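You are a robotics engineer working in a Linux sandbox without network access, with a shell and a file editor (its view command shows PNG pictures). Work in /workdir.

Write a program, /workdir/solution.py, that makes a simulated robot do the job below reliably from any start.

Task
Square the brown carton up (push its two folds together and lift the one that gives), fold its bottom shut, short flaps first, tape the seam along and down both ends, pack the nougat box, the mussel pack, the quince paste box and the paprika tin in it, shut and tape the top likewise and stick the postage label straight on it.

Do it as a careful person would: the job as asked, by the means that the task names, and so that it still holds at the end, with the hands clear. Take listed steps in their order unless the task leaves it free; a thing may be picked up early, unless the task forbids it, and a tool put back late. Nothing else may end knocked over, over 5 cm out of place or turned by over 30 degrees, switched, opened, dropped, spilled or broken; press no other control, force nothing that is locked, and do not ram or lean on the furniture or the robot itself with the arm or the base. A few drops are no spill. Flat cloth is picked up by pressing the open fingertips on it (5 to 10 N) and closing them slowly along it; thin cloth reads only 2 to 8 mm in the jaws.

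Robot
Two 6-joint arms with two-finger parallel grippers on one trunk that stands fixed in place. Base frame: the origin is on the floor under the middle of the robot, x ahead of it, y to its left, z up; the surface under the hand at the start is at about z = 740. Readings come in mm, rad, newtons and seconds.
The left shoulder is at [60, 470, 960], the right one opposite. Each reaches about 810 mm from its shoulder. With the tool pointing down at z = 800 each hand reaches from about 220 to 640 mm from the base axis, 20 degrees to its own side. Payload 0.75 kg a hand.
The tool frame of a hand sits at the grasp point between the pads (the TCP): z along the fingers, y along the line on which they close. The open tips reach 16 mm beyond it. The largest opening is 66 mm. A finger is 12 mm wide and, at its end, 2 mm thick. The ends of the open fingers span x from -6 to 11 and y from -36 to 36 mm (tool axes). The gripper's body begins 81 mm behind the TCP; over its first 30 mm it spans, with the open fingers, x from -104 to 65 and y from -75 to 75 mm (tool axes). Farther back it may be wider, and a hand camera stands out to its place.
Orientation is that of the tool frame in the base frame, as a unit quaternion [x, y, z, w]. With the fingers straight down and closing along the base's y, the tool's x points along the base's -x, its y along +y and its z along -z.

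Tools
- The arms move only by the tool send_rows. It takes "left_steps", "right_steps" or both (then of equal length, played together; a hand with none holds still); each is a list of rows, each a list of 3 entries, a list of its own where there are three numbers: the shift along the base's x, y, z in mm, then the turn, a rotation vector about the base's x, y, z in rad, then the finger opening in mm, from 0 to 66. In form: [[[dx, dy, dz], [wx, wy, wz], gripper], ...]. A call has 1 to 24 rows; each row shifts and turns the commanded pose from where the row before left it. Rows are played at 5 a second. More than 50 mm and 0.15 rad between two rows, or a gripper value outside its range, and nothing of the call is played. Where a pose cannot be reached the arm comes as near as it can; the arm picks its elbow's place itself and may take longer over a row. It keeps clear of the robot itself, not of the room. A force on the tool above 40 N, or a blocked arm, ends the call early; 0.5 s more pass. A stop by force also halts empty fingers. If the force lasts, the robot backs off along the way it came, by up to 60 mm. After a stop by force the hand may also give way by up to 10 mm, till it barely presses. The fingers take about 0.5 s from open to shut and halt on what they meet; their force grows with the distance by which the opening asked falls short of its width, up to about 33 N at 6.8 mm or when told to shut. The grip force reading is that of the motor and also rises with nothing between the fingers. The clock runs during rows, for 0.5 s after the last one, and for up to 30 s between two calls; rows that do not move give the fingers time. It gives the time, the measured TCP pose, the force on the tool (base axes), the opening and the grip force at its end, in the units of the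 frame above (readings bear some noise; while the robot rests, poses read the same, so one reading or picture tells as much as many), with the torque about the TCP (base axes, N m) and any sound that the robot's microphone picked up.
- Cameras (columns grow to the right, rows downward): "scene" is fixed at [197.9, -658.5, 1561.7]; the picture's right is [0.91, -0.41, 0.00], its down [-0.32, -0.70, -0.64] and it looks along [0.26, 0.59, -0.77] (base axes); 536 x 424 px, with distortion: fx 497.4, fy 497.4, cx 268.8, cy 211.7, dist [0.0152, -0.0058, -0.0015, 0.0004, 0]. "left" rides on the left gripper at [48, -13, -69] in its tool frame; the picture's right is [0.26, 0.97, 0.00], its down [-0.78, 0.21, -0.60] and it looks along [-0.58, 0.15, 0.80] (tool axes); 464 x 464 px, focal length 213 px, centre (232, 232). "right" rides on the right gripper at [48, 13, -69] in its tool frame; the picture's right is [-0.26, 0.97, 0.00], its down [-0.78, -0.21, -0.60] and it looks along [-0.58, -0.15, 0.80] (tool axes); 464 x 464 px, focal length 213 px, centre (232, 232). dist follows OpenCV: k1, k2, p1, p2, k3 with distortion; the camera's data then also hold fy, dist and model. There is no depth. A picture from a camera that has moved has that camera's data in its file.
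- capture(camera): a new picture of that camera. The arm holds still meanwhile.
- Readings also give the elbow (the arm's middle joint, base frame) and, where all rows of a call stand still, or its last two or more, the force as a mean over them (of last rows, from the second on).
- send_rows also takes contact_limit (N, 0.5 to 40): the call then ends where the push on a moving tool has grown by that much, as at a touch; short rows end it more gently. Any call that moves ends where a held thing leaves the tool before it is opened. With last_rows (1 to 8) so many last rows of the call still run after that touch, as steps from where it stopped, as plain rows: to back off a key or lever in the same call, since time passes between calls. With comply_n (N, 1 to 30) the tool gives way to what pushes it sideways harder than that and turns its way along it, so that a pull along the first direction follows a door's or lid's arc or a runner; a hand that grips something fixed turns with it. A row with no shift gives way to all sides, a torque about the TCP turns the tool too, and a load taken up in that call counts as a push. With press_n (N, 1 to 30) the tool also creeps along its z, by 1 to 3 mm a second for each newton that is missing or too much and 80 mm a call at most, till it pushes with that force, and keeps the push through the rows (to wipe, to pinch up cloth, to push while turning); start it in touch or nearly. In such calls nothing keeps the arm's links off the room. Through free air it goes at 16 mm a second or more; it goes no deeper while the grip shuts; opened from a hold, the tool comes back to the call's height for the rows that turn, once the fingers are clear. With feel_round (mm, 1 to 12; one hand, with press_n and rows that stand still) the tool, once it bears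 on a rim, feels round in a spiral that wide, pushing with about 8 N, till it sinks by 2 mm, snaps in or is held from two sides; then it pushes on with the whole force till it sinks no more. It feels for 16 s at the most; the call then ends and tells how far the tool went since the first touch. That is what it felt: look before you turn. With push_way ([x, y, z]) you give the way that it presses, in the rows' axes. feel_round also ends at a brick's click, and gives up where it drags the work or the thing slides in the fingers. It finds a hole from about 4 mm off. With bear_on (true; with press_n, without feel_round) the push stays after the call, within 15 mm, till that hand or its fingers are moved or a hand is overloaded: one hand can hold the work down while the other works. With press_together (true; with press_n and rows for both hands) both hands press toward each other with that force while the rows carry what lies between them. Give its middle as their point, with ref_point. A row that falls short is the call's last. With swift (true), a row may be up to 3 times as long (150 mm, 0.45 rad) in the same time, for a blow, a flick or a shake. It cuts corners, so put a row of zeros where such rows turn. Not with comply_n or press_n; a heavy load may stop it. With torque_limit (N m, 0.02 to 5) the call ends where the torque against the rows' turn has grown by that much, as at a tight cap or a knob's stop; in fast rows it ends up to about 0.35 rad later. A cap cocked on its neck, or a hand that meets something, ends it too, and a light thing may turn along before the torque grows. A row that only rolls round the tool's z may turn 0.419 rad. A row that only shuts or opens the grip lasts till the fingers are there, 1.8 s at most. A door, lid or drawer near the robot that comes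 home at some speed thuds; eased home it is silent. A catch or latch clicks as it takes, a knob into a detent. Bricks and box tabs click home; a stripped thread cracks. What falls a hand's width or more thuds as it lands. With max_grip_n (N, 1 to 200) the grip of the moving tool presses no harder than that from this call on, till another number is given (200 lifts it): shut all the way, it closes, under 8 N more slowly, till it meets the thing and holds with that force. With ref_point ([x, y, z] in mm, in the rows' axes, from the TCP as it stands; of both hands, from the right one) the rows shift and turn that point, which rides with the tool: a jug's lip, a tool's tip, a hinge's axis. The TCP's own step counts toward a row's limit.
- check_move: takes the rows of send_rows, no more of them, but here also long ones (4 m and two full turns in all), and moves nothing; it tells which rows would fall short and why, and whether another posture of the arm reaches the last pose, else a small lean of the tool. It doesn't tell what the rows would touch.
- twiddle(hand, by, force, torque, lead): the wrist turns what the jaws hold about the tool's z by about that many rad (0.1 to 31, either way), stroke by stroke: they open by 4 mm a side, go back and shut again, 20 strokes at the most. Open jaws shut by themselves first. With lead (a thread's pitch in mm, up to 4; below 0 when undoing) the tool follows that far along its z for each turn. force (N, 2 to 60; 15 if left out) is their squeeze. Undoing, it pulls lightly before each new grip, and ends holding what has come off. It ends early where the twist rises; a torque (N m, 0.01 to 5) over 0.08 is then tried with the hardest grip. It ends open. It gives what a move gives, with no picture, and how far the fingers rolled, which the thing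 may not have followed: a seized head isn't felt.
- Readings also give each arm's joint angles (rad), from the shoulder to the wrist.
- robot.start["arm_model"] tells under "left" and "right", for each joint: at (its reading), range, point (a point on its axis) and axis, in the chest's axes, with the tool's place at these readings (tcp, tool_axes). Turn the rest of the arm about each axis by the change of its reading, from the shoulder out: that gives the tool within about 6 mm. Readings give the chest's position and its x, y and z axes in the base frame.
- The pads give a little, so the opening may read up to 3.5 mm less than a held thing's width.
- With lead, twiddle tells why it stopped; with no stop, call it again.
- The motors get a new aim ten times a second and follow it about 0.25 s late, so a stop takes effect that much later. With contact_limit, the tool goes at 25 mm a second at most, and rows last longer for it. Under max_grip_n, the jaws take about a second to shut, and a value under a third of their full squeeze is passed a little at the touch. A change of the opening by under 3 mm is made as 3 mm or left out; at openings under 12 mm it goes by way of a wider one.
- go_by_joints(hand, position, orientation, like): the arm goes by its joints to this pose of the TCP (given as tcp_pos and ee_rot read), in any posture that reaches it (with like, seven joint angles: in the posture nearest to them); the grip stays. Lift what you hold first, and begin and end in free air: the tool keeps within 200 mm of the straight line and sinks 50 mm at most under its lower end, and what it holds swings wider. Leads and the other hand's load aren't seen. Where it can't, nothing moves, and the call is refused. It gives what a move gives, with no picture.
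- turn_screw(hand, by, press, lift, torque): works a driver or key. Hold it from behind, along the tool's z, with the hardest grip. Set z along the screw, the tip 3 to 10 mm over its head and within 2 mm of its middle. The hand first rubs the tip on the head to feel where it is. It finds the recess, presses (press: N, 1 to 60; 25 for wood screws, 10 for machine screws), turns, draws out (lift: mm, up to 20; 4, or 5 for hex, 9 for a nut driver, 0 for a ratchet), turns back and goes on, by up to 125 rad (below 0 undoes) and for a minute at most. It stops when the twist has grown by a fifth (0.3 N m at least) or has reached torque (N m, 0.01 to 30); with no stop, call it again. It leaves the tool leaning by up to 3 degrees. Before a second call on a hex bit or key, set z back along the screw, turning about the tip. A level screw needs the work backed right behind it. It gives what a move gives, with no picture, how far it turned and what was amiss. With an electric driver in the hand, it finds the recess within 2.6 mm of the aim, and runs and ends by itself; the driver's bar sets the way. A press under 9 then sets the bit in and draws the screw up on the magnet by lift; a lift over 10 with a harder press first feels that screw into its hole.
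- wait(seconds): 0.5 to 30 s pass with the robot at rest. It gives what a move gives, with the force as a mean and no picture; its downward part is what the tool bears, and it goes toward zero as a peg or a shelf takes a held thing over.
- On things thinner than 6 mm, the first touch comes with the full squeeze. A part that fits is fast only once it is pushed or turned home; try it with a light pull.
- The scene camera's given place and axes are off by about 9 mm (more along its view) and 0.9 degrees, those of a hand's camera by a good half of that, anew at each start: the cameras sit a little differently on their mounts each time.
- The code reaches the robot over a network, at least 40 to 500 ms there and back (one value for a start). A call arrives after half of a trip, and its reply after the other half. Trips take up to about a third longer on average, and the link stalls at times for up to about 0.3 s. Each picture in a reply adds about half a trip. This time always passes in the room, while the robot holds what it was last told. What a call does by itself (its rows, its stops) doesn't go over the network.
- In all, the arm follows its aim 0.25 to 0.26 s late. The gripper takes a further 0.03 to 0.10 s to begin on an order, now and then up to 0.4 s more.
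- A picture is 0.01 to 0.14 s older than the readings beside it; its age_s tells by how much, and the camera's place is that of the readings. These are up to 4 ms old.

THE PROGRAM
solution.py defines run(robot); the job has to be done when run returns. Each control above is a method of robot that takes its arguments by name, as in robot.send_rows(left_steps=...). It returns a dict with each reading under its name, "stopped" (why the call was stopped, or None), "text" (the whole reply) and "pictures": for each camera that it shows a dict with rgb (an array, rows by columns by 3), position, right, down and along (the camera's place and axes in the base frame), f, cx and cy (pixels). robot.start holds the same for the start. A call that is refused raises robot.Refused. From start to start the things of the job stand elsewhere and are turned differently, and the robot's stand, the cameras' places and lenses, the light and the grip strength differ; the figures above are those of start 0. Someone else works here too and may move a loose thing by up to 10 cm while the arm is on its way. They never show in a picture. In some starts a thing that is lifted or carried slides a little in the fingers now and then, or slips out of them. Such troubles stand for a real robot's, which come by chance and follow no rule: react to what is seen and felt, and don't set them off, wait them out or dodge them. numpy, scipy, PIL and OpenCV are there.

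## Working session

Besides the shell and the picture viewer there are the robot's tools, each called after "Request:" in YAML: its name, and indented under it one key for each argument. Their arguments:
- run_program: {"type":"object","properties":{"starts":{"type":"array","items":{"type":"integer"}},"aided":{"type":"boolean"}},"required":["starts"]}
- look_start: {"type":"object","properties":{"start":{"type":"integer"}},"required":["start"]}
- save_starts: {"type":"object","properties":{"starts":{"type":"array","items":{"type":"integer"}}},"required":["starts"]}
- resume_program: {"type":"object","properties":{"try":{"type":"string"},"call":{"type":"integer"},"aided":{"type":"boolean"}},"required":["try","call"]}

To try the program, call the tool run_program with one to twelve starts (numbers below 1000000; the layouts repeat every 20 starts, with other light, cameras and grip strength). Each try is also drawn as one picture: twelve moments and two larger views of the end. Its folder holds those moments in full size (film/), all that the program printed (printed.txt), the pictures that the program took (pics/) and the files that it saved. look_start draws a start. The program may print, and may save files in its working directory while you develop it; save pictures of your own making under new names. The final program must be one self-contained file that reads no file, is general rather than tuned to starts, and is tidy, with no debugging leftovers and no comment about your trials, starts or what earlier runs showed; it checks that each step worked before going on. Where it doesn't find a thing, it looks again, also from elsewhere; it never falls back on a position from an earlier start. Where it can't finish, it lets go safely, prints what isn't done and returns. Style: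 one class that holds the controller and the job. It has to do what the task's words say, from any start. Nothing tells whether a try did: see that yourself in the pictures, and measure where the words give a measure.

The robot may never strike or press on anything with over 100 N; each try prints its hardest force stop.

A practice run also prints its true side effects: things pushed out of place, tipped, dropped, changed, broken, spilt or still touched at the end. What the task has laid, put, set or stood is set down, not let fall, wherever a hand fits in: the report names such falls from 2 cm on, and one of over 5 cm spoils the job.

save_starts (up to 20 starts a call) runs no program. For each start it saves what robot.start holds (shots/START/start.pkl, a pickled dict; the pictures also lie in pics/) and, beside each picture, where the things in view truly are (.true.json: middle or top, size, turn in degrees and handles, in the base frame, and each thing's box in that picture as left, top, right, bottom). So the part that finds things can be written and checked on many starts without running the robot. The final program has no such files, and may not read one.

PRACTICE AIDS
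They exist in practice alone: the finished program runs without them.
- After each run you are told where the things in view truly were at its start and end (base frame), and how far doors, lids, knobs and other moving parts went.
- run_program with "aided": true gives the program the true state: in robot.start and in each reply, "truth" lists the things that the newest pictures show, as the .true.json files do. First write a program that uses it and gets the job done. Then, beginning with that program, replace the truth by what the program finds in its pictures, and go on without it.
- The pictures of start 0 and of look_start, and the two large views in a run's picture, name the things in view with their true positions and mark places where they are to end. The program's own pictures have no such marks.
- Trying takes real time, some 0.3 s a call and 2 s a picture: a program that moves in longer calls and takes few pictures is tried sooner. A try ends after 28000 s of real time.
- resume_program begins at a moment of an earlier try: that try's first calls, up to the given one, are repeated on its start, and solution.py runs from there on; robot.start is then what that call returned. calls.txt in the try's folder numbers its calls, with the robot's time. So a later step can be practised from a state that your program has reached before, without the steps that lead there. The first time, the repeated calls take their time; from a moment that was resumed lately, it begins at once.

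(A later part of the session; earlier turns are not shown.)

View /workdir/v/m.png

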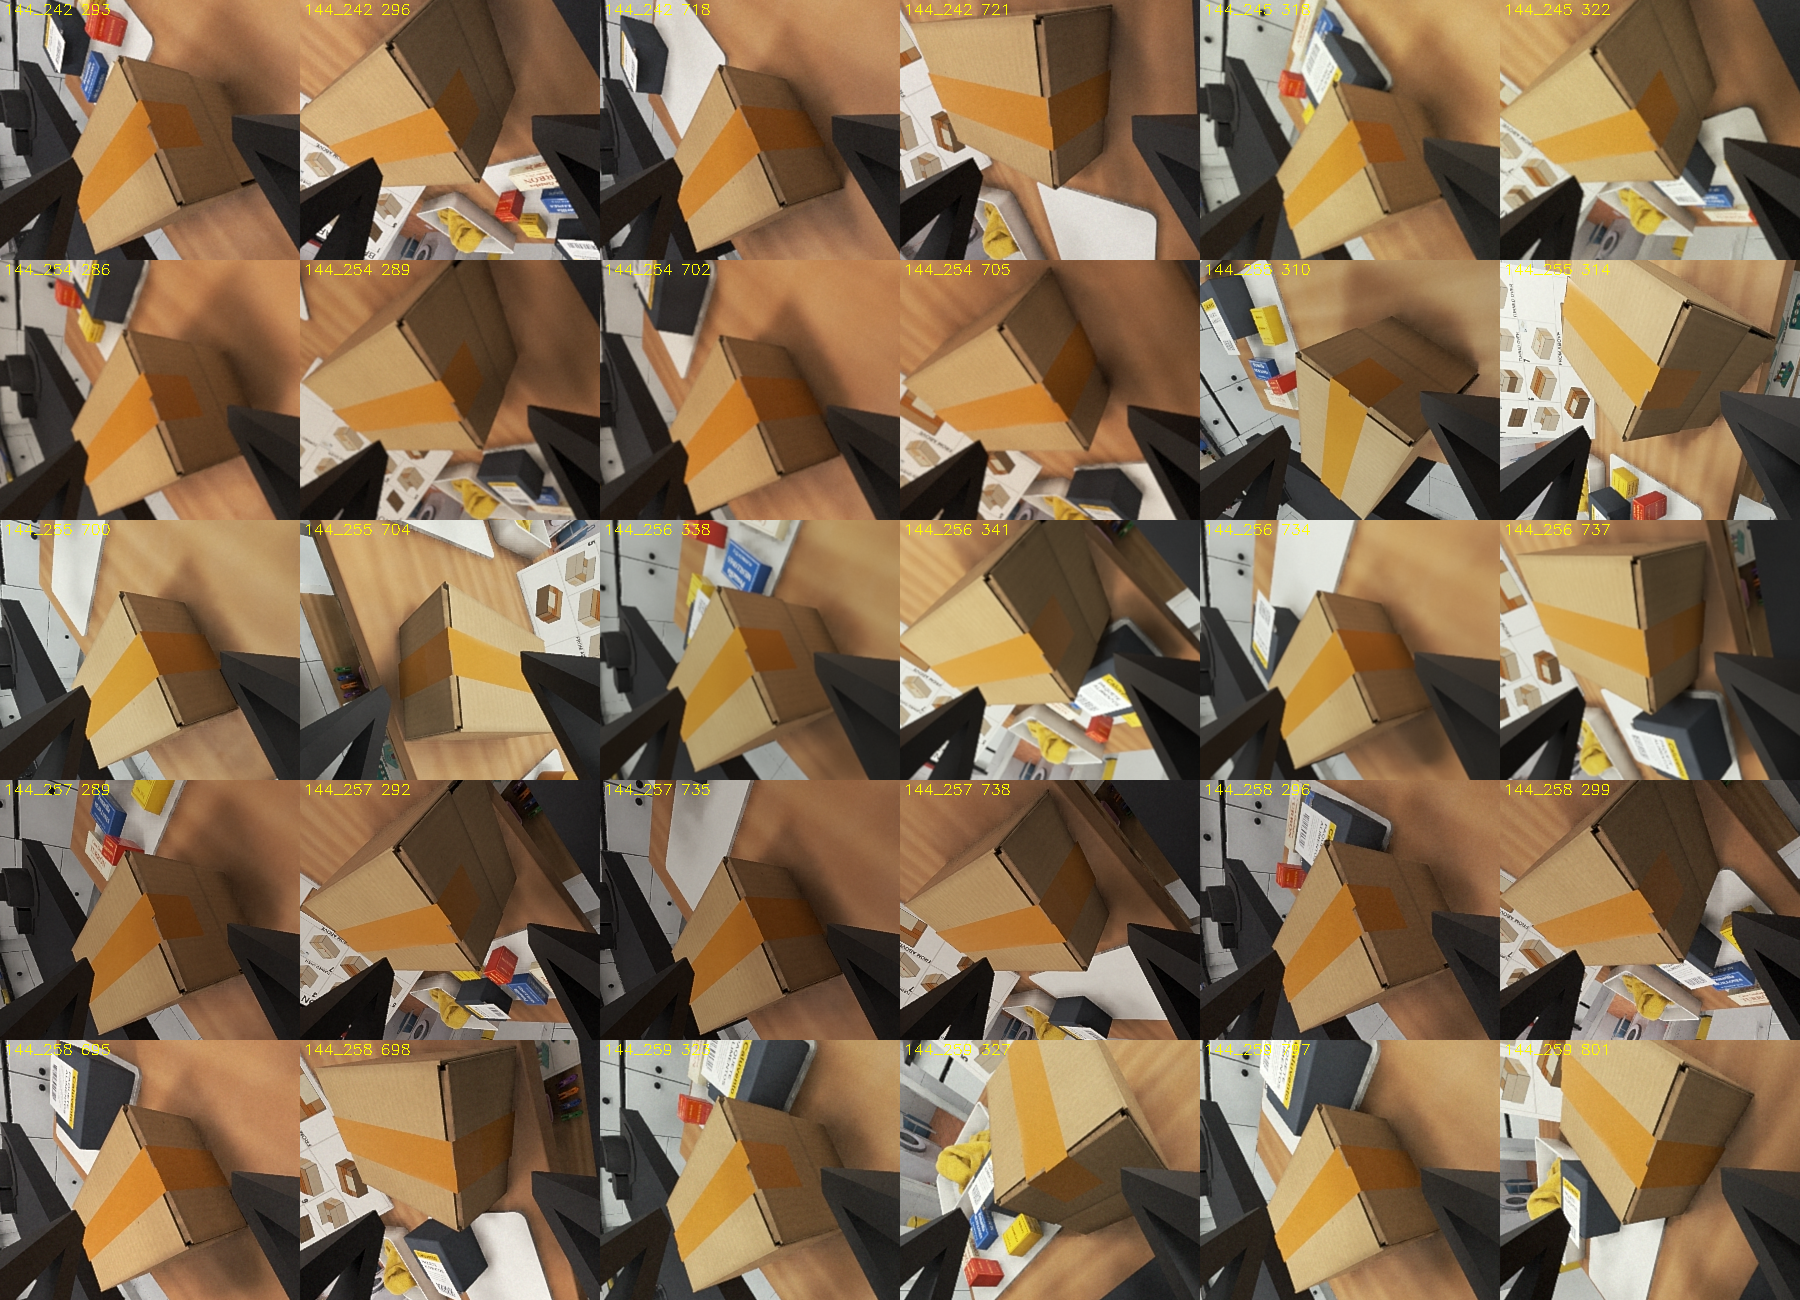

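View /workdir/runs/144_start245/film.png

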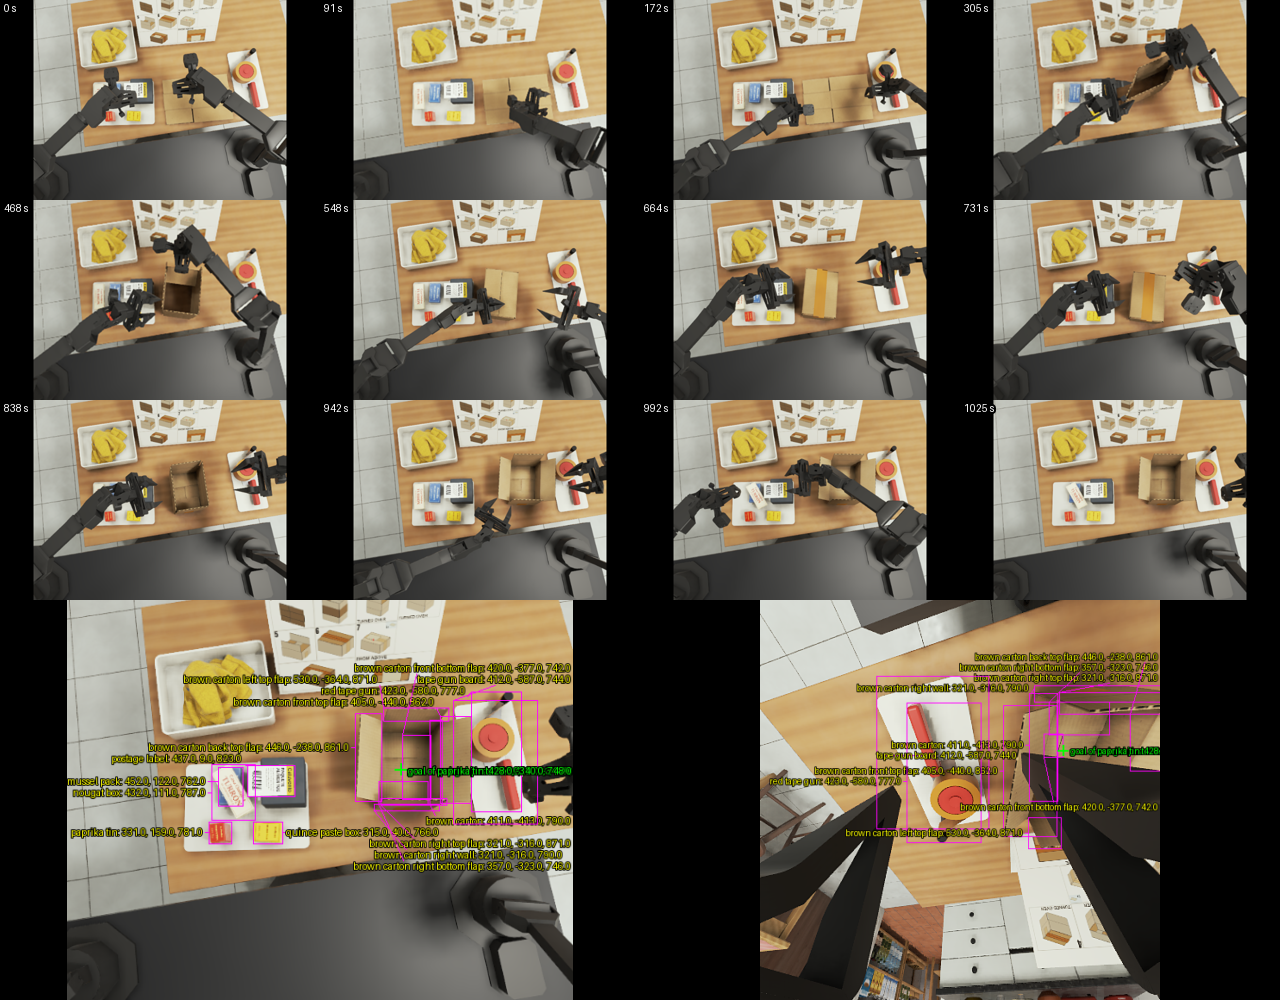

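```bash
cd /workdir; cat src/30_eyes.py; tail -62 runs/144_start245/calls.txt | cut -c1-170 | head -30
```

```text
    # ------------------------------------------------------------------ looking

    def view(self, camera, picture):
        """A picture with its camera's data, and with the parts that show the robot's arms marked."""
        focal, centre = vec(picture["f"], picture.get("fy", picture["f"])), vec(picture["cx"], picture["cy"])
        pos, rot = vec(*picture["position"]), np.column_stack([picture[axis] for axis in ("right", "down", "along")])
        view = Record(camera=camera, rgb=picture["rgb"], focal=focal, centre=centre, mount=(pos, rot))
        inside = np.ones(view.rgb.shape[:2], np.float32)
        if "dist" in picture:
            lens = np.array([[focal[0], 0, centre[0]], [0, focal[1], centre[1]], [0, 0, 1]]), vec(*picture["dist"])
            view.rgb, inside = cv2.undistort(view.rgb, *lens), cv2.erode(cv2.undistort(inside, *lens), np.ones((7, 7)))
        if camera in SIDE:
            tool_pos, tool_rot = self.read_pose(camera)
            view.mount, view.joints = ((pos - tool_pos) @ tool_rot, tool_rot.T @ rot), self.reading(camera)
        view.pos, view.rot = true_camera(view, self.errors[camera])
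        balls = []
        for hand in SIDE:
            centres, radii, _ = self.balls(hand, self.joints(hand), self.gap(hand))
            upper_arm = np.linspace(shoulder(hand), links(hand, self.joints(hand))[0], 8)
            balls += [np.column_stack([centres, 1.05 * radii + 3]), np.insert(upper_arm, 3, 55, axis=1)]
        balls = np.vstack(balls)
        view.clear = open_sight(view, balls[:, :3], balls[:, 3]) * (inside > 0.99)
        return self.develop(view) if self.white else view

    def develop(self, view):
        view.pos, view.rot = true_camera(view, self.errors[view.camera])
        white, gain = self.white[view.camera]
        view.tone = (tones(view.rgb) - white) * gain
        view.edges = edge_fields(view)
        return view

    def snapshot(self, camera):
        return self.view(camera, self.call("capture", camera=camera)["pictures"][camera])

    def camera_poses(self, hand, eye, rot):
        """The tool poses that put a hand's camera at places."""
        rot = rot @ self.mount[hand][1].T
        return eye - rot @ self.mount[hand][0], rot

    def peek(self, hand, target, azimuth, elevation=55.0, distance=300.0):
        """Takes a picture of target from about that side of it and that far off."""
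        aside, higher, roll = grid([-40, -20, 0, 20, 40], [-12, 0, 12, 24], np.arange(0, 360, 30))
        ways = tilted(np.maximum(90 - elevation - higher, 5), azimuth + aside + 180)
        rot = frame(ways, x=np.cross(ways, Z)) @ spin(Z, roll) @ spin(-X, 16)
        pos, rot = self.camera_poses(hand, target - distance * ways, rot)
        stroke = self.choose(hand, pos[:, None], rot[:, None], np.abs(aside) / 30 + np.abs(higher) / 15, 40, 15)
        self.begin(stroke, busy=self.pushing())
        return self.snapshot(hand)

    def look(self, target, attempt=0, hands=SIDE, distance=300.0):
        """Pictures of a place from the hands that are free and can get there, and from the scene camera."""
        views = []
        for hand in hands:
            if hand not in self.held and not self.push[hand].any():
                azimuth = 180 + SIDE[hand] * (55, 100, 20)[attempt % 3]
                try:
                    views.append(self.peek(hand, target, azimuth, (55, 62, 70)[attempt % 3], distance))
                except RuntimeError:
                    continue
        return views + [self.snapshot("scene")]

    def survey(self):
        """Looks all over the table, and learns from the pictures how the joints and the cameras are off."""
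        self.world["unknown table"] = box((600, 0, TABLE + 40), (2000, 2400, 170))
        self.world["unknown back"] = box((800, 0, TABLE + 110), (400, 2400, 330))
        for hand in SIDE:
            self.mount[hand] = self.view(hand, self.robot.start["pictures"][hand]).mount
            self.by_joints(hand, self.joints(hand))
        self.rest("right")
        views = []
        for hand in SIDE:
            for *eye, x, y, roll in SURVEY[hand]:
                rot = frame(vec(x, y, TABLE) - eye, y=-X) @ spin(Z, roll)
                self.travel(hand, inverse(hand, *self.camera_poses(hand, vec(*eye), rot)))
                views.append(self.snapshot(hand))
            self.rest(hand)
        views.append(self.snapshot("scene"))
        self.errors = calibrate(views, matches(views))
        self.offset = {hand: self.errors[hand][:6] for hand in SIDE}
        self.white = {camera: colour_cast([v for v in views if v.camera == camera]) for camera in CAMERAS}
        del self.world["unknown table"], self.world["unknown back"]
        self.map_table([self.develop(view) for view in views])

    def map_table(self, views):
        """Finds everything on the table."""
        def find(shape, low, high, z, yaws, tries=4):
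            return search(shape, views, low, high, self.table + z, np.arange(*yaws), tries)

        shapes = {name: solid(*GOODS[name]) for name in GOODS}
        fits = {name: find(shape, (180, -250), (720, 500), TRAY, (0, 180, 15)) for name, shape in shapes.items()}
        heights = [refine(shapes[name], fit.place, views, True, 1).place[2] - TRAY for name, fit in fits.items()]
        shapes["label"], shapes["gun"] = label_shape(), gun_shape()
        fits["label"] = find(shapes["label"], (180, -250), (720, 500), TRAY + FEEDER[2], (0, 360, 12))
        heights += [refine(shapes["label"], fits["label"].place, views, True, 1).place[2] - TRAY - FEEDER[2]] * 2
        fits["gun"] = find(shapes["gun"], (250, -850), (680, -250), TRAY + 29, (0, 360, 10))
        self.table = np.median(heights)
        self.world["table"] = box((600, 0, self.table - 50), (2000, 2400, 100))
        for name, fit in fits.items():
            fit = refine(shapes[name], fit.place + (self.table - TABLE) * vec(0, 0, 1, 0), views, first=1)
            self.note(name, shapes[name], fit.place)
        middle = np.mean([self.things[name].place[:2] for name in (*GOODS, "label")], 0)
        for name, size, near in (("board of goods", (235, 330, TRAY), middle),
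                                 ("board of gun", (330, 160, TRAY), self.things["gun"].place[:2])):
            place = find(tray_shape(size), near - 60, near + 60, 0, (0, 180, 6), 8).place
            self.world[name] = box(place[:3] + TRAY / 2 * Z, size, spin(Z, place[3]))
        basin = find(tray_shape((220, 300, 70), "yellow"), (600, -600), (950, 500), 0, (-30, 30, 6))
        if basin.edge > 0.25:
            for name, size in (("basin", (225, 305, 75)), ("basin cloth", (170, 200, 120))):
                self.world[name] = box(basin.place[:3] + size[2] / 2 * Z, size, spin(Z, basin.place[3]))
        leaflet = find(leaflet_shape(), (480, -600), (850, 300), 0, (-30, 30, 5))
        if leaflet.edge > 0.3:
            self.world["leaflet"] = leaflet_box(leaflet.place)
        self.table_edge = find(table_edge_shape(), (100, -200), (400, -199), 0, (0, 1)).place[0]
        self.place_flat(find(flat_shape(), (250, -550), (680, 150), 0, (0, 360, 6)))

    def note(self, name, shape, place):
        """Records where a thing is."""
        self.things[name] = Record(shape=shape, place=place)
        pos, rot = place[:3], spin(Z, place[3])
        if name == "gun":
            self.world.update(gun_boxes(pos, rot))
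        elif name == "label":
            self.world["label"] = box(pos, (*LABEL, 1), rot)
            if pos[2] < self.table + TRAY + FEEDER[2] + 8:
                self.world["feeder"] = box(pos + rot @ vec(26, 0, -FEEDER[2] / 2), FEEDER, rot)
        else:
            self.world[name] = box(pos + shape.boxes[0].centre, 2 * shape.boxes[0].half, rot)

    def on_board(self, points, names=("goods",)):
        """How far points lie within the rim of a board, seen from above."""
        boards = [self.world["board of " + name] for name in names]
        return -np.min([box_distance(changed(b, half=b.half + 1000 * Z), points) for b in boards], 0)

    def grounded(self, name, place):
        """A thing's place, with the height of what it lies on there."""
        if name == "label":
            return place
        raised = self.within(place) or self.on_board(place[:3], BOARDS) > 0
        return vec(*place[:2], self.table + TRAY * raised + 29 * (name == "gun"), place[3])

    def within(self, place):
        """Whether a place lies, seen from above, within the standing carton's walls."""
        off = np.abs((place[:3] - self.carton.pos) @ self.carton.rot[:, ::2])
        return self.carton.rot[2, 1] > 0.9 and (off < (LENGTH / 2, WIDTH / 2)).all()

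    def spot(self, name, views, fell_at=None):
        """Finds a thing again in some views, where it was or not far off; gives how far it has moved, or None."""
        def doubtful(fit, edge):
            return fit.edge < edge or (fit.colour < 0.1 and (fit.edge < 0.58 or norm(fit.place[:2] - thing.place[:2]) > 12))

        thing = self.things[name]
        fit = changed(refine(thing.shape, thing.place, views), shape=thing.shape)
        if doubtful(fit, 0.5):
            near, span = (thing.place[:2], 130) if fell_at is None else (fell_at[:2], 190)
            for shape in sides_up(*GOODS[name]) if name in GOODS and fell_at is not None else [thing.shape]:
                other = search(shape, views, near - span, near + span, thing.place[2], np.arange(0, 360, 12))
                other = changed(refine(shape, self.grounded(name, other.place), views), shape=shape)
                fit = max(fit, other, key=lambda fit: fit.score)
        if doubtful(fit, 0.38) or fit.score < 0.55:
            return None
        self.note(name, fit.shape, fit.place)
        return norm(fit.place[:2] - thing.place[:2]) + abs(wrap(fit.place[3] - thing.place[3], 180))

    def find_again(self, name, fell_at=None):
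        """Looks for a thing from one side after another until it is found."""
        views = []
        for attempt in range(4):
            near = self.things[name].place[:3] if fell_at is None else vec(*fell_at[:2], self.table)
            views += self.look(near, attempt, distance=300 + 30 * attempt)
            if self.spot(name, views, near if attempt else fell_at) is not None:
                return
        raise RuntimeError(f"the {name} is not to be found")

    def imagine(self, carton):
        self.world.update(carton_boxes(carton))
        for name, b in self.inside.items():
            self.world["carton with " + name] = box(carton.pos + carton.rot @ b.centre, 2 * b.half, carton.rot @ b.rot)

    def believe(self, carton):
        self.carton = carton
        self.imagine(carton)

    def place_flat(self, fit):
        self.believe(Record(pos=fit.place[:3] + BOARD * Z, rot=spin(Z, fit.place[3]), angle=0.0, flaps=np.zeros((2, 4))))

    def see_flat(self):
        """Finds the carton while it lies flat; tells whether it does."""
        near, views = self.carton.pos[:2], []
        for attempt in range(2):
            views += self.look(vec(*near, self.table), attempt, distance=340)
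            yaws = heading(self.carton.rot[:, 0]) + np.arange(-48, 49, 6)
            fit = search(flat_shape(), views, near - 130, near + 130, self.table, yaws)
            if fit.edge > 0.42 and fit.colour > 0.2:
                self.place_flat(fit)
                return True
        return False

    def see_carton(self, hands=SIDE, **freedom):
        """Finds the carton, which should be much as it is thought to be."""
        self.believe(set_on(self.carton, self.table))
        views = []
        for attempt, (reach, swing) in enumerate(((64 if len(self.taped) > 1 else 24, 12), (72, 28))):
            views += self.look(self.carton.pos + 30 * Z, attempt, hands, 320)
            carton = self.match_carton([self.carton], views, reach=reach, swing=swing, **freedom)
            if carton.score > (LIKELY if attempt else SURE):
                self.believe(carton)
                return carton
        raise RuntimeError("the carton is not as it should be")

    def check_carton(self, views):
        """Raises an error if the views show the carton elsewhere than it is thought to be.

        Where a closer look has just put the carton back at the same place, that counts.
        """
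        def differ(one, other):
            return norm(carton_points(one) - carton_points(other)).mean() > 9

        carton = self.match_carton([self.carton], views, reach=0, swing=0)
        if carton.score < LIKELY and (self.doubted is None or differ(self.doubted, self.carton)):
            other = self.match_carton([self.carton], views, reach=104, swing=20)
            carton = other if other.score > carton.score + 0.1 else carton
        if carton.score > SURE and differ(carton, self.carton):
            self.doubted = self.carton
            self.believe(carton)
            raise RuntimeError("the carton has moved")

    def see_anyhow(self, before, *midway):
        """Finds the carton when it may be as it should be after a step, as it was midway or before, or have fallen."""
        guesses = [self.carton, *midway] + [before] * (before is not self.carton)
        if any(guess.angle < 60 and abs(guess.rot[2, 1]) < 0.5 for guess in guesses) and self.see_flat():
            return
        guesses = [set_on(changed(guess, angle=max(guess.angle, 45.0)), self.table) for guess in guesses]
        fallen = [set_on(way, self.table) for way in tipped(guesses[-1])]
        freedom = dict(loose={BOTTOM, TOP} - self.taped, shear=20 * (before.flaps[BOTTOM].max() < 60))
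        self.world["carton somewhere"] = box(before.pos, (300, 300, 2 * (self.table + 250 - before.pos[2])))
        views = []
        try:
            for attempt, (reach, swing) in enumerate(((48, 12), (96, 28), (136, 44))):
                views += self.look(before.pos * [1, 1, 0] + (self.table + 100) * Z, attempt, distance=360)
                best = self.match_carton(guesses, views, reach=reach, swing=swing, **freedom)
                if attempt and best.score < SURE:
                    other = self.match_carton(fallen, views, reach=reach, swing=swing)
                    best = other if other.score > best.score + 0.04 else best
                if best.score > (SURE, SURE, LIKELY)[attempt]:
                    self.believe(best)
                    return
        finally:
            del self.world["carton somewhere"]
        raise RuntimeError("the carton is not to be found")

    def match_carton(self, guesses, views, **freedom):
        """The best fit near any of the guesses; of several, one counts more or less as the bottom's tape shows on it."""
        fits = [fit_carton(guess, views, **freedom) for guess in guesses]
        if len(fits) > 1 and BOTTOM in self.sealed:
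            fits = [changed(fit, score=fit.score + 0.08 * np.sum(np.array(tape_shares(fit, BOTTOM, views)) - 0.5)) for fit in fits]
        return max(fits, key=lambda fit: fit.score)
404 888.3 s capture
405 888.8 s capture
406 891.0 s send_rows
407 894.7 s send_rows
408 898.5 s wait
409 901.1 s send_rows
410 903.0 s send_rows
411 903.2 s capture
412 906.5 s send_rows
413 906.8 s capture
414 907.3 s capture
415 923.7 s send_rows
416 925.0 s send_rows
417 925.3 s capture
418 925.8 s capture
419 926.3 s capture
420 928.2 s send_rows
421 929.8 s send_rows
422 933.5 s send_rows
423 935.1 s send_rows
424 936.4 s send_rows
425 938.2 s send_rows
426 938.5 s capture
427 940.9 s send_rows
428 941.2 s capture
429 941.6 s capture
430 953.0 s send_rows
431 953.3 s capture
432 955.0 s send_rows
433 956.2 s send_rows
```

```bash
cd /workdir; cat src/00_head.py src/16_shapes.py src/17_fit.py
```

```text
"""Squares up a flat carton, shuts and tapes its bottom, packs it, seals it and labels it.

Lengths are in mm and poses are true poses in the base frame: the joint readings plus
offsets that the program finds from its own pictures.
"""
import itertools
from contextlib import suppress
from types import SimpleNamespace as Record

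import cv2
import numpy as np
from scipy.sparse.csgraph import dijkstra
from scipy.spatial.transform import Rotation

X, Y, Z = np.eye(3)
SIDE = {"left": -1.0, "right": 1.0}
OTHER = {"left": "right", "right": "left"}
CAMERAS = ("left", "right", "scene")
TABLE = 740.0

# The arms.
LOW = np.array([-3.054, -1.815, 0.035, -3.054, -1.832, -3.054])
HIGH = np.array([3.054, 1.221, 3.106, 3.054, 2.199, 3.054])
UPPER_ARM, ELBOW_BEND, FOREARM, HAND = np.hypot(300, 60), np.arctan2(60, 300), 300.0, 199.7
STIFFNESS = np.array([200.0, 300.0, 300.0, 100.0, 100.0, 30.0])
JOINT_COST = np.array([1.5, 1.5, 1.2, 0.6, 0.7, 0.5])
TIP = np.array([0.0, 0.0, 16.0])
# The balls (x, y, z, radius) round a hand that the robot keeps clear of its own body.
SHELL = np.array([(0, 0, -32, 49), (0, 45, -80, 31), (0, -45, -80, 31), (-85, 0, -112, 28), (42, 0, -86, 22),
                  (0, 0, -150, 25), (0, 0, -200, 25)], float)
OPEN = 66.0
ANCHOR = 24.0  # the force with which one hand holds the carton down while the other tapes it

# The first look round: where each hand's camera goes, the spot of the table it looks at, and its roll.
SURVEY = {"left": [(350, 0, 1000, 450, 200, 0), (300, 400, 1050, 400, 150, -30), (300, 0, 1000, 400, -200, -30),
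                   (330, 100, 1120, 560, 0, 0), (380, 50, 1000, 400, -150, 150), (350, 50, 1000, 400, 200, 150),
                   (380, 220, 1120, 450, 100, 120), (500, 350, 1000, 450, 200, 30), (250, 100, 1000, 450, 200, 90),
                   (330, 250, 1150, 480, 150, 0)],
          "right": [(350, 0, 1000, 450, -200, 0), (400, -150, 1000, 500, 50, 30), (350, -100, 1000, 400, 100, 150),
                    (350, -150, 1000, 500, 0, -120), (250, -350, 1000, 450, -450, 120),
                    (500, -400, 1050, 400, -200, -90), (480, -300, 1000, 400, -500, -90),
                    (250, -600, 1050, 450, -500, 30), (330, -450, 1130, 500, -400, -60), (330, -200, 1130, 520, -200, 0)]}

# The carton: its inner size, its flaps and its board. Walls go front, right, back, left; ends go bottom, top.
LENGTH, WIDTH, FLAP, BOARD = 210.0, 145.0, 73.0, 3.7
FRONT, RIGHT, BACK, LEFT = range(4)
BOTTOM, TOP = range(2)
HINGE = (48.5, 45.0, 48.5, 45.0)
HALF_LONG, HALF_WIDE = LENGTH / 2 + BOARD, WIDTH / 2 + BOARD
LIKELY, SURE = 0.26, 0.33  # how well its edges show where the carton is taken to be

# The other things: sizes, and the tones (with their spread) that they show against white.
GOODS = {"nougat box": ((135, 52, 22), "cream"), "mussel pack": ((100, 56, 28), "blue"),
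         "quince paste box": ((70, 50, 36), "yellow"), "paprika tin": ((48, 38, 66), "red")}
SLOTS = {"nougat box": (-63, 0), "mussel pack": (65, 0), "quince paste box": (0, 28), "paprika tin": (0, -40)}
LABEL, FEEDER, BOARDS, TRAY = (114, 76), (118, 120, 75), ("goods", "gun"), 8.0
GUN_GRIP, GUN_WIDTH, ROLLER = np.array([-52.0, -18.0, -9.0]), 21.7, np.array([141.5, -50.5, 0.0])
COLOURS = {"wood": ((-0.37, 0.25, 0.33), (0.4, 0.06, 0.08)), "card": ((-0.24, 0.16, 0.32), (0.4, 0.04, 0.07)),
           "white": ((0.1, 0, 0), (0.3, 0.04, 0.05)), "cream": ((0, 0.055, 0.11), (0.4, 0.055, 0.065)),
           "blue": ((-0.65, -0.43, -0.4), (0.6, 0.25, 0.22)), "yellow": ((-0.1, 0.11, 1.1), (0.5, 0.12, 0.45)),
           "red": ((-0.8, 0.98, 0.28), (0.6, 0.33, 0.35)), "orange": ((-0.5, 0.37, 0.72), (0.5, 0.12, 0.25)),
           "slate": ((-0.85, -0.05, -0.09), (0.4, 0.07, 0.09))}

def solid(size, colour, step=9.0):
    """The shape of a box that stands on its origin."""
    b = box((0, 0, size[2] / 2), size)
    xs, ys = (np.linspace(6 - half, half - 6, count) for half, count in zip(b.half, (5, 3)))
    return Record(boxes=[b], edges=box_edges(b, step), spots=spots(colour, xs, ys, size[2]))


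def sides_up(size, colour):
    """The shapes of a box on each of the sides on which it may come to rest."""
    return [solid((*sorted(np.delete(size, up), reverse=True), size[up]), colour) for up in range(3) if size[up] < 80]


def gun_shape():
    """The tape gun on its side, with its origin at the height of its middle."""
    boxes = gun_boxes(np.zeros(3), np.eye(3))
    rim = [ring((35, 9, 27), 54), ring((35, 9, 27), 38)]
    marks = [spots("red", [-140, -110, -80, -50], [-18], 14), spots("red", [15, 55], [-11, 29], 29),
             spots("orange", [-11, 81], [9], 29), spots("orange", [35], [-37, 55], 29)]
    return Record(boxes=[box((35, 9, 0), (76, 76, 52)), boxes["gun handle"]], spots=np.vstack(marks),
                  edges=np.vstack(rim + [box_edges(boxes["gun handle"])]))


def label_shape(ground="slate"):
    """The label on a ground of some colour; its x points from the free end to the yellow band."""
    band = strokes([(40, -38, 0)], [(40, 38, 0)])
    marks = [spots("white", [-50, -15, 15], [-34, 34], 0), spots("yellow", [48], [-33, 0, 33], 0),
             spots(ground, [0, 65], [-48, 48], 0)]
    return Record(boxes=[], edges=np.vstack([box_edges(box((0, 0, 0), LABEL + (0,)), 6), band]), spots=np.vstack(marks))


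def flat_shape():
    """The flat carton; its x points from the fold at the short upper wall to the other fold."""
    long, wide, top = (LENGTH + WIDTH) / 2, HINGE[0] + FLAP, 2 * BOARD
    slots = strokes([(WIDTH - long, s * HINGE[0], top) for s in (-1, 1)], [(WIDTH - long, s * wide, top) for s in (-1, 1)], 4)
    return Record(boxes=[], edges=np.vstack([box_edges(box((0, 0, top), (2 * long, 2 * wide, 0)), 12), slots]),
                  spots=spots("card", np.linspace(-160, 160, 5), [-105, 0, 105], top))


def tray_shape(size, inside=None):
    """A white board or basin on the wooden table, by its upper rim."""
    edges = box_edges(box((0, 0, size[2]), (size[0], size[1], 0)), 14)
    rim = edges[::3]
    outward = np.abs(rim[:, [4, 3, 5]]) * np.sign(rim[:, :3])
    marks = [np.hstack([rim[:, :3] + outward * by, np.tile(np.ravel(COLOURS[colour]), (len(rim), 1))])
             for colour, by in ((("white", -6), ("wood", 12)) if inside is None else (("white", -5),))]
    if inside:
        marks.append(spots(inside, [-30, 0, 30], [-40, 0, 40], size[2] - 10))
    return Record(boxes=[], edges=edges, spots=np.vstack(marks))


def leaflet_box(place):
    """The leaflet that leans back from its lower edge at place."""
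    rot = spin(Z, place[3]) @ spin(Y, -60.5)
    return box(place[:3] + rot @ vec(152, 0, -10), (304, 423, 20), rot)


def leaflet_shape():
    b = leaflet_box(np.zeros(4))
    marks = spots("white", [12, 150], [-200, -100, 0, 100, 200], 0)
    marks[:, :3] = marks[:, :3] @ b.rot.T
    return Record(boxes=[], edges=box_edges(box(b.rot[:, 0] * 152, (304, 423, 0), b.rot), 14), spots=marks)


def table_edge_shape():
    return Record(boxes=[], edges=strokes([(0, -400, 0)], [(0, 400, 0)], 20),
                  spots=spots("wood", [10], np.linspace(-400, 400, 15), 0))


def carton_shape(carton):
    """The edges of a carton as it is folded, with its origin below its middle at zero height."""
    carton, edges = changed(carton, pos=carton.pos * Z), []
    for index in range(4):
        w = wall(carton, index)
        corners = w.middle + np.outer([-0.5, 0.5, 0.5, -0.5], w.along * w.length)
        corners += np.outer([-1, -1, 1, 1], carton.rot[:, 1] * HINGE[index])
        edges += [strokes(corners + face, np.roll(corners, 1, 0) + face, 14) for face in (0, BOARD * w.out)]
        edges += [flap_edges(carton, end, index, rim=carton.flaps[end, index] < 80 or index % 2) for end in (BOTTOM, TOP)]
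    return Record(boxes=list(carton_boxes(carton).values()), edges=np.vstack(edges), spots=np.zeros((0, 9)))


def flap_edges(carton, end, index, angle=None, rim=True):
    """The edges of both faces of a flap; the rim of a long flap that is shut may lie under tape."""
    f = flap(carton, end, index, angle)
    root = f.hinge + np.outer((-0.5, 0.5), f.along * f.length)
    edge = root + FLAP * f.way
    starts, ends = np.array([root[0], edge[1], edge[0]][:2 + rim]), np.array([edge[0], root[1], edge[1]][:2 + rim])
    return np.vstack([strokes(starts + face, ends + face, 14) for face in (0, BOARD * f.out)])


def fit_flaps(carton, end, views):
    """The carton with the flaps of one end at the angles at which their edges show best; no flap folds itself far in."""
    for index in (FRONT, BACK, RIGHT, LEFT):
        if index % 2 and carton.flaps[end, [FRONT, BACK]].max() > 35:
            break
        angles = np.arange(-69, np.clip(carton.flaps[end, index] + 55, 55, 100), 3.0)
        edges = np.array([flap_edges(carton, end, index, angle) for angle in angles])
        others = [b for name, b in carton_boxes(carton).items() if name != f"carton flap {end}{index}"]
        score = 0.07 * np.exp(-((angles - carton.flaps[end, index]) / 20) ** 2)
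        for view in views:
            votes, known = edge_votes(view, edges[..., :3], edges[..., 3:], 1)
            score += ((votes - 0.15 * known) * ~hidden(edges[..., :3], view.pos, others)).mean(-1) / len(views)
        carton = folded(carton, end, {index: angles[np.argmax(score)]})
    return carton


def tape_shares(carton, end, views):
    """For each half of an end's seam and each end wall's rim that is in sight, the share that is warmer than the card beside it."""
    along, up, across = carton.rot.T * [[1], [2 * end - 1], [1]]
    top, boxes, shares = carton.pos + up * (HINGE[FRONT] + BOARD / 2), carton_boxes(carton).values(), []
    for way in (along, -along):
        for line, out in ((top + np.outer(np.linspace(5, HALF_LONG - 5, 12), way), up),
                          (top + HALF_LONG * way - np.outer(np.linspace(9, 34, 6), up), way)):
            points, seen = line + np.outer([-6, 0, 6, -58, 58], across)[:, None], []
            for view in views:
                pixels = project(view, points)
                known = (sample(view.clear, pixels) > 0.99) & ~hidden(points + 2 * out, view.pos, boxes)
                warmth = sample(view.tone, pixels)[..., 1:].sum(-1)
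                if known[:3].mean() > 0.4 and known[3:].any() and unit(view.pos - line[0]) @ out > 0.25:
                    seen.append((warmth[:3][known[:3]] > np.median(warmth[3:][known[3:]]) + 0.09).mean())
            shares += sorted(seen)[-1:]
    return shares


def fit_carton(guess, views, reach=24.0, swing=12.0, loose=(), shear=0.0):
    """The carton that fits the views best near a guess, and how well it fits.

    Where one of the ends in loose is up, its flaps may stand at other angles than guessed. The
    folds may be off by up to shear degrees.
    """
    def at(carton, place):
        return changed(turned(carton, spin(Z, place[3])), pos=place[:3] + carton.pos * Z)

    def polish(carton, first):
        fit = refine(carton_shape(carton), vec(*carton.pos[:2], 0, 0), views, first=first)
        return changed(at(carton, fit.place), score=fit.edge)

    def sheared(carton, by):
        lowest = carton_points(carton)[:, 2].min()
        carton = changed(carton, angle=carton.angle + by)
        carton = turned(carton, spin(Z, by / 3 * carton.rot[2, 1]))
        return changed(carton, pos=carton.pos + (lowest - carton_points(carton)[:, 2].min()) * Z)

    shifts, starts = np.arange(-reach, reach + 1, 8.0), []
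    places = np.column_stack(grid(guess.pos[0] + shifts, guess.pos[1] + shifts, [0], np.arange(-swing, swing + 1, 4.0)))
    places = places[norm(places[:, :2] - guess.pos[:2]) < reach + 6]
    for by in np.arange(-(shear // 10), shear // 10 + 1) * 10:
        carton = sheared(guess, by)
        shape = carton_shape(carton)
        shape.edges = shape.edges[::3]
        edge = agreement(shape, places, views, 0, vec(*guess.pos[:2], 0, 0))[0]
        for _ in range(3):
            place = places[np.argmax(edge)]
            starts.append((edge.max(), at(carton, place)))
            edge[(norm(places[:, :2] - place[:2]) < 14) & (np.abs(places[:, 3] - place[3]) < 9)] = -1
    fits = []
    for _, carton in sorted(starts, key=lambda start: -start[0])[:3]:
        carton = polish(carton, 0)
        for step in (4.0, 1.5):
            if upper_end(guess) in loose and abs(guess.rot[2, 1]) > 0.9:
                carton = fit_flaps(changed(carton, flaps=guess.flaps), upper_end(guess), views)
            carton = max([polish(sheared(carton, by), 1) for by in ((0, -step, step) if shear else (0,))],
                         key=lambda fit: fit.score)
        fits.append(carton)
    return max(fits, key=lambda fit: fit.score)
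```

```bash
cd /workdir; grep -l "left the tool" runs/*/log.txt runs/*/printed.txt 2>/dev/null | wc -l; for f in runs/*/log.txt; do grep -H "FAILED.*left the tool" $f | sed 's/the commanded pose is now the measured one//; s/the held thing left the tool;//' | cut -c1-190; done | awk -F'_start' '{split($2,a,"/"); k=a[1]; if (!(k in s)) {s[k]=$1}; if (s[k]==$1) print}' | head -50; cat src/14_match.py
```

```text
68
runs/091_start0/log.txt:  FAILED crease 1 : stopped in row 1 (right hand):   @ follow:914 < glide:933 < trace:937 < crease:1857
runs/091_start0/log.txt:  FAILED crease 3 : stopped in row 1 (right hand):   @ follow:914 < glide:933 < trace:937 < crease:1857
runs/091_start14/log.txt:  FAILED crease 1 : stopped in row 2 (right hand):   @ follow:914 < glide:933 < trace:937 < crease:1857
runs/091_start4/log.txt:  FAILED seal  : stopped in row 5 (right hand):   @ follow:914 < glide:933 < trace:937 < grasp:1434
runs/091_start9/log.txt:  FAILED crease 3 : stopped in row 2 (right hand):   @ follow:914 < glide:933 < trace:937 < crease:1857
runs/092_start2/log.txt:  FAILED pack_next  : stopped in row 5 (right hand):   @ follow:919 < pass_through:1136 < travel:1151 < move_good:2210
runs/096_start100/log.txt:  FAILED pack_next  : stopped in row 4 (left hand):   @ follow:926 < glide:945 < trace:949 < grasp:1470
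runs/096_start101/log.txt:  FAILED pack_next  : stopped in row 4 (right hand):   @ follow:926 < glide:945 < trace:949 < grasp:1470
runs/101_start111/log.txt:  FAILED stand_up  : stopped in row 4 (right hand):   @ follow:941 < glide:960 < trace:964 < stand_up:1834
runs/101_start125/log.txt:  FAILED stand_up  : stopped in row 10 (right hand):   @ follow:941 < glide:960 < trace:964 < stand_up:1834
runs/101_start125/log.txt:  FAILED stand_up  : stopped in row 11 (right hand):   @ follow:941 < glide:960 < trace:964 < stand_up:1834
runs/104_start145/log.txt:  FAILED stand_up  : stopped in row 11 (right hand):   @ follow:956 < glide:975 < trace:979 < stand_up:1852
runs/104_start150/log.txt:  FAILED stand_up  : stopped in row 11 (right hand):   @ follow:956 < glide:975 < trace:979 < stand_up:1852
runs/114_start176/log.txt:  FAILED pack_next  : stopped in row 3 (right hand):   @ follow:970 < glide:989 < trace:993 < grasp:1548
runs/135_start229/log.txt:  FAILED pack_next  : stopped in row 3 (left hand):   @ follow:978 < glide:999 < trace:1003 < grasp:1566

def edge_fields(view):
    """Three ever sharper maps of how surely an edge runs through each pixel, by its doubled angle."""
    smooth = cv2.GaussianBlur(view.tone, (0, 0), 0.6)
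    across, down = (cv2.Sobel(smooth, cv2.CV_32F, 1 - k, k) / 8 for k in range(2))
    xx, yy, xy = ((a * b).sum(-1) for a, b in ((across, across), (down, down), (across, down)))
    field = np.stack([xx - yy, 2 * xy], -1) * (view.clear / (xx + yy + 0.03 ** 2))[..., None]
    return [np.dstack([cv2.GaussianBlur(field, (0, 0), blur), view.clear]) for blur in (3.0, 1.5, 0.7)]


def strokes(starts, ends, step=9.0):
    """Points along straight edges, each with the edge's direction: rows of six numbers."""
    rows = []
    for start, end in zip(np.array(starts, float), np.array(ends, float)):
        count = max(int(norm(end - start) / step), 1)
        part = (np.arange(count)[:, None] + 0.5) / count
        rows.append(np.hstack([start + part * (end - start), np.tile(unit(end - start), (count, 1))]))
    return np.vstack(rows)


def box_edges(b, step=9.0):
    """The edges of a box; those of a thin one are the rim of its middle plane."""
    half = np.where(b.half < 2.5, 0, b.half)
    corners = np.unique(np.array(list(itertools.product((-1, 1), repeat=3))) * half, axis=0)
    pairs = np.array([(p, q) for p, q in itertools.combinations(corners, 2) if (p != q).sum() == 1])
    return strokes(*(pairs @ b.rot.T + b.centre).swapaxes(0, 1), step)


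def ring(centre, radius):
    corners = vec(*centre) + radius * spin(Z, np.arange(0, 361, 12.0)) @ X
    return strokes(corners[:-1], corners[1:], radius)


def spots(colour, xs, ys, z):
    """Places on a level face, each with the tones that it should show and their spread."""
    points = plane(xs, ys, z).reshape(-1, 3)
    return np.hstack([points, np.tile(np.ravel(COLOURS[colour]), (len(points), 1))])


def hidden(points, eye, boxes):
    """Which points lie behind one of the boxes as seen from eye."""
    way = unit(eye - points)
    result = np.zeros(points.shape[:-1], bool)
    for b in boxes:
        start, slope = (points - b.centre) @ b.rot, way @ b.rot + 1e-9
        first, last = np.sort([(side * (b.half - 0.4) - start) / slope for side in (-1, 1)], 0)
        result |= np.maximum(first.max(-1), 0) < last.min(-1)
    return result


def edge_votes(view, points, ways, level):
    """How well edges show at points of the world (-1 to 1), and whether the view can tell."""
    pixels = project(view, points)
    way = project(view, points + ways) - pixels
    x, y = way[..., 0], way[..., 1]
    field = sample(view.edges[level], pixels)
    return (field[..., 0] * (y * y - x * x) - field[..., 1] * 2 * x * y) / (x * x + y * y + 1e-3), field[..., 2]


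def colour_votes(view, points, colours):
    """How well points of the world show their colours (0 to 1), and whether the view can tell."""
    pixels = project(view, points)
    off = (sample(view.tone, pixels) - colours[..., :3]) / colours[..., 3:]
    known = sample(view.clear, pixels) * ((view.pos - points)[..., 2] > 0.35 * norm(view.pos - points))
    return known * np.exp(-0.5 * (off * off).sum(-1)), known


def placed(points, places, shift=True):
    """Points of a thing at each of its places, which are rows of x, y, z and yaw."""
    turned = points @ np.swapaxes(about(2, np.radians(places[..., 3])), -1, -2)
    return turned + places[..., None, :3] * shift


def agreement(shape, places, views, level, near=None):
    """How well a shape's edges and colours show at each of its places.

    What each view can see of the shape is worked out for the place near; without it, only what
    shows from above is used.
    """
    sums = np.zeros((4, len(places)))
    for view in views:
        eye = 1e5 * Z if near is None else (view.pos - near[:3]) @ spin(Z, near[3])
        edges, marks = (rows[~hidden(rows[:, :3], eye, shape.boxes)] for rows in (shape.edges, shape.spots))
        if near is None:
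            edges = edges[::len(edges) // 40 + 1]
        votes = edge_votes(view, placed(edges[:, :3], places), placed(edges[:, 3:], places, False), level)
        sums += np.array([vote.sum(-1) for vote in votes + colour_votes(view, placed(marks[:, :3], places), marks[:, 3:])])
    return sums[0] / (sums[1] + 0.2 * len(shape.edges)), sums[2] / (sums[3] + 0.3 * len(shape.spots) + 1e-6)


def best_views(shape, place, views, count=8):
    """The views that show a thing best."""
    points = placed(shape.edges[:, :3], place)
    worth = [sample(v.clear, project(v, points)).mean() * v.focal[0] / max(norm(v.pos - place[:3]), 250) for v in views]
    return [views[i] for i in np.argsort(worth)[::-1][:count] if worth[i] > 0]


def refine(shape, place, views, height=False, first=0):
    """Moves a shape from a rough place to where it fits best; gives the place and how well it fits."""
    views = best_views(shape, place, views)
    degree = np.degrees(1 / norm(shape.edges[:, :2]).mean())
    moves = np.column_stack(grid(*[[0, -1, 1]] * 2, [0, -1, 1] if height else [0], [0, -degree, degree]))
    for level, step in ((0, 5.0), (1, 2.0), (2, 1.0), (2, 0.4))[first:]:
        for _ in range(8):
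            edge, colour = agreement(shape, place + step * moves, views, level, place)
            best = np.argmax(edge + 0.3 * colour * (level == 0))
            place = place + step * moves[best]
            if not best:
                break
    return Record(place=place, edge=edge[best], colour=colour[best], score=edge[best] + 0.6 * colour[best])


def search(shape, views, low, high, z, yaws, tries=4):
    """The best fit of a shape whose origin lies within a level rectangle."""
    step = np.clip(norm(shape.edges[:, :2]).mean() / 8, 7, 12)
    places = np.column_stack(grid(np.arange(low[0], high[0], step), np.arange(low[1], high[1], step), [z], yaws))
    marks = shape.spots[::len(shape.spots) // 8 + 1]
    if len(places) > 3000:
        merit = []
        for some in np.array_split(places, len(places) // 3000):
            points = placed(marks[:, :3], some)
            votes, known = np.sum([colour_votes(view, points, marks[:, 3:]) for view in views], 0)
            merit.append((votes / (known + 0.5)).sum(-1))
        places = places[np.argsort(np.concatenate(merit))[-3000:]]
    edge, colour = agreement(shape, places, views, 0)
    score, fits = edge + 0.3 * colour, []
    for _ in range(tries):
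        place = places[np.argmax(score)]
        fits.append(refine(shape, place, views))
        score[(norm(places[:, :2] - place[:2]) < 2.5 * step) & (np.abs(places[:, 3] - place[3]) < 25)] = -1
    return max(fits, key=lambda fit: fit.score)
```

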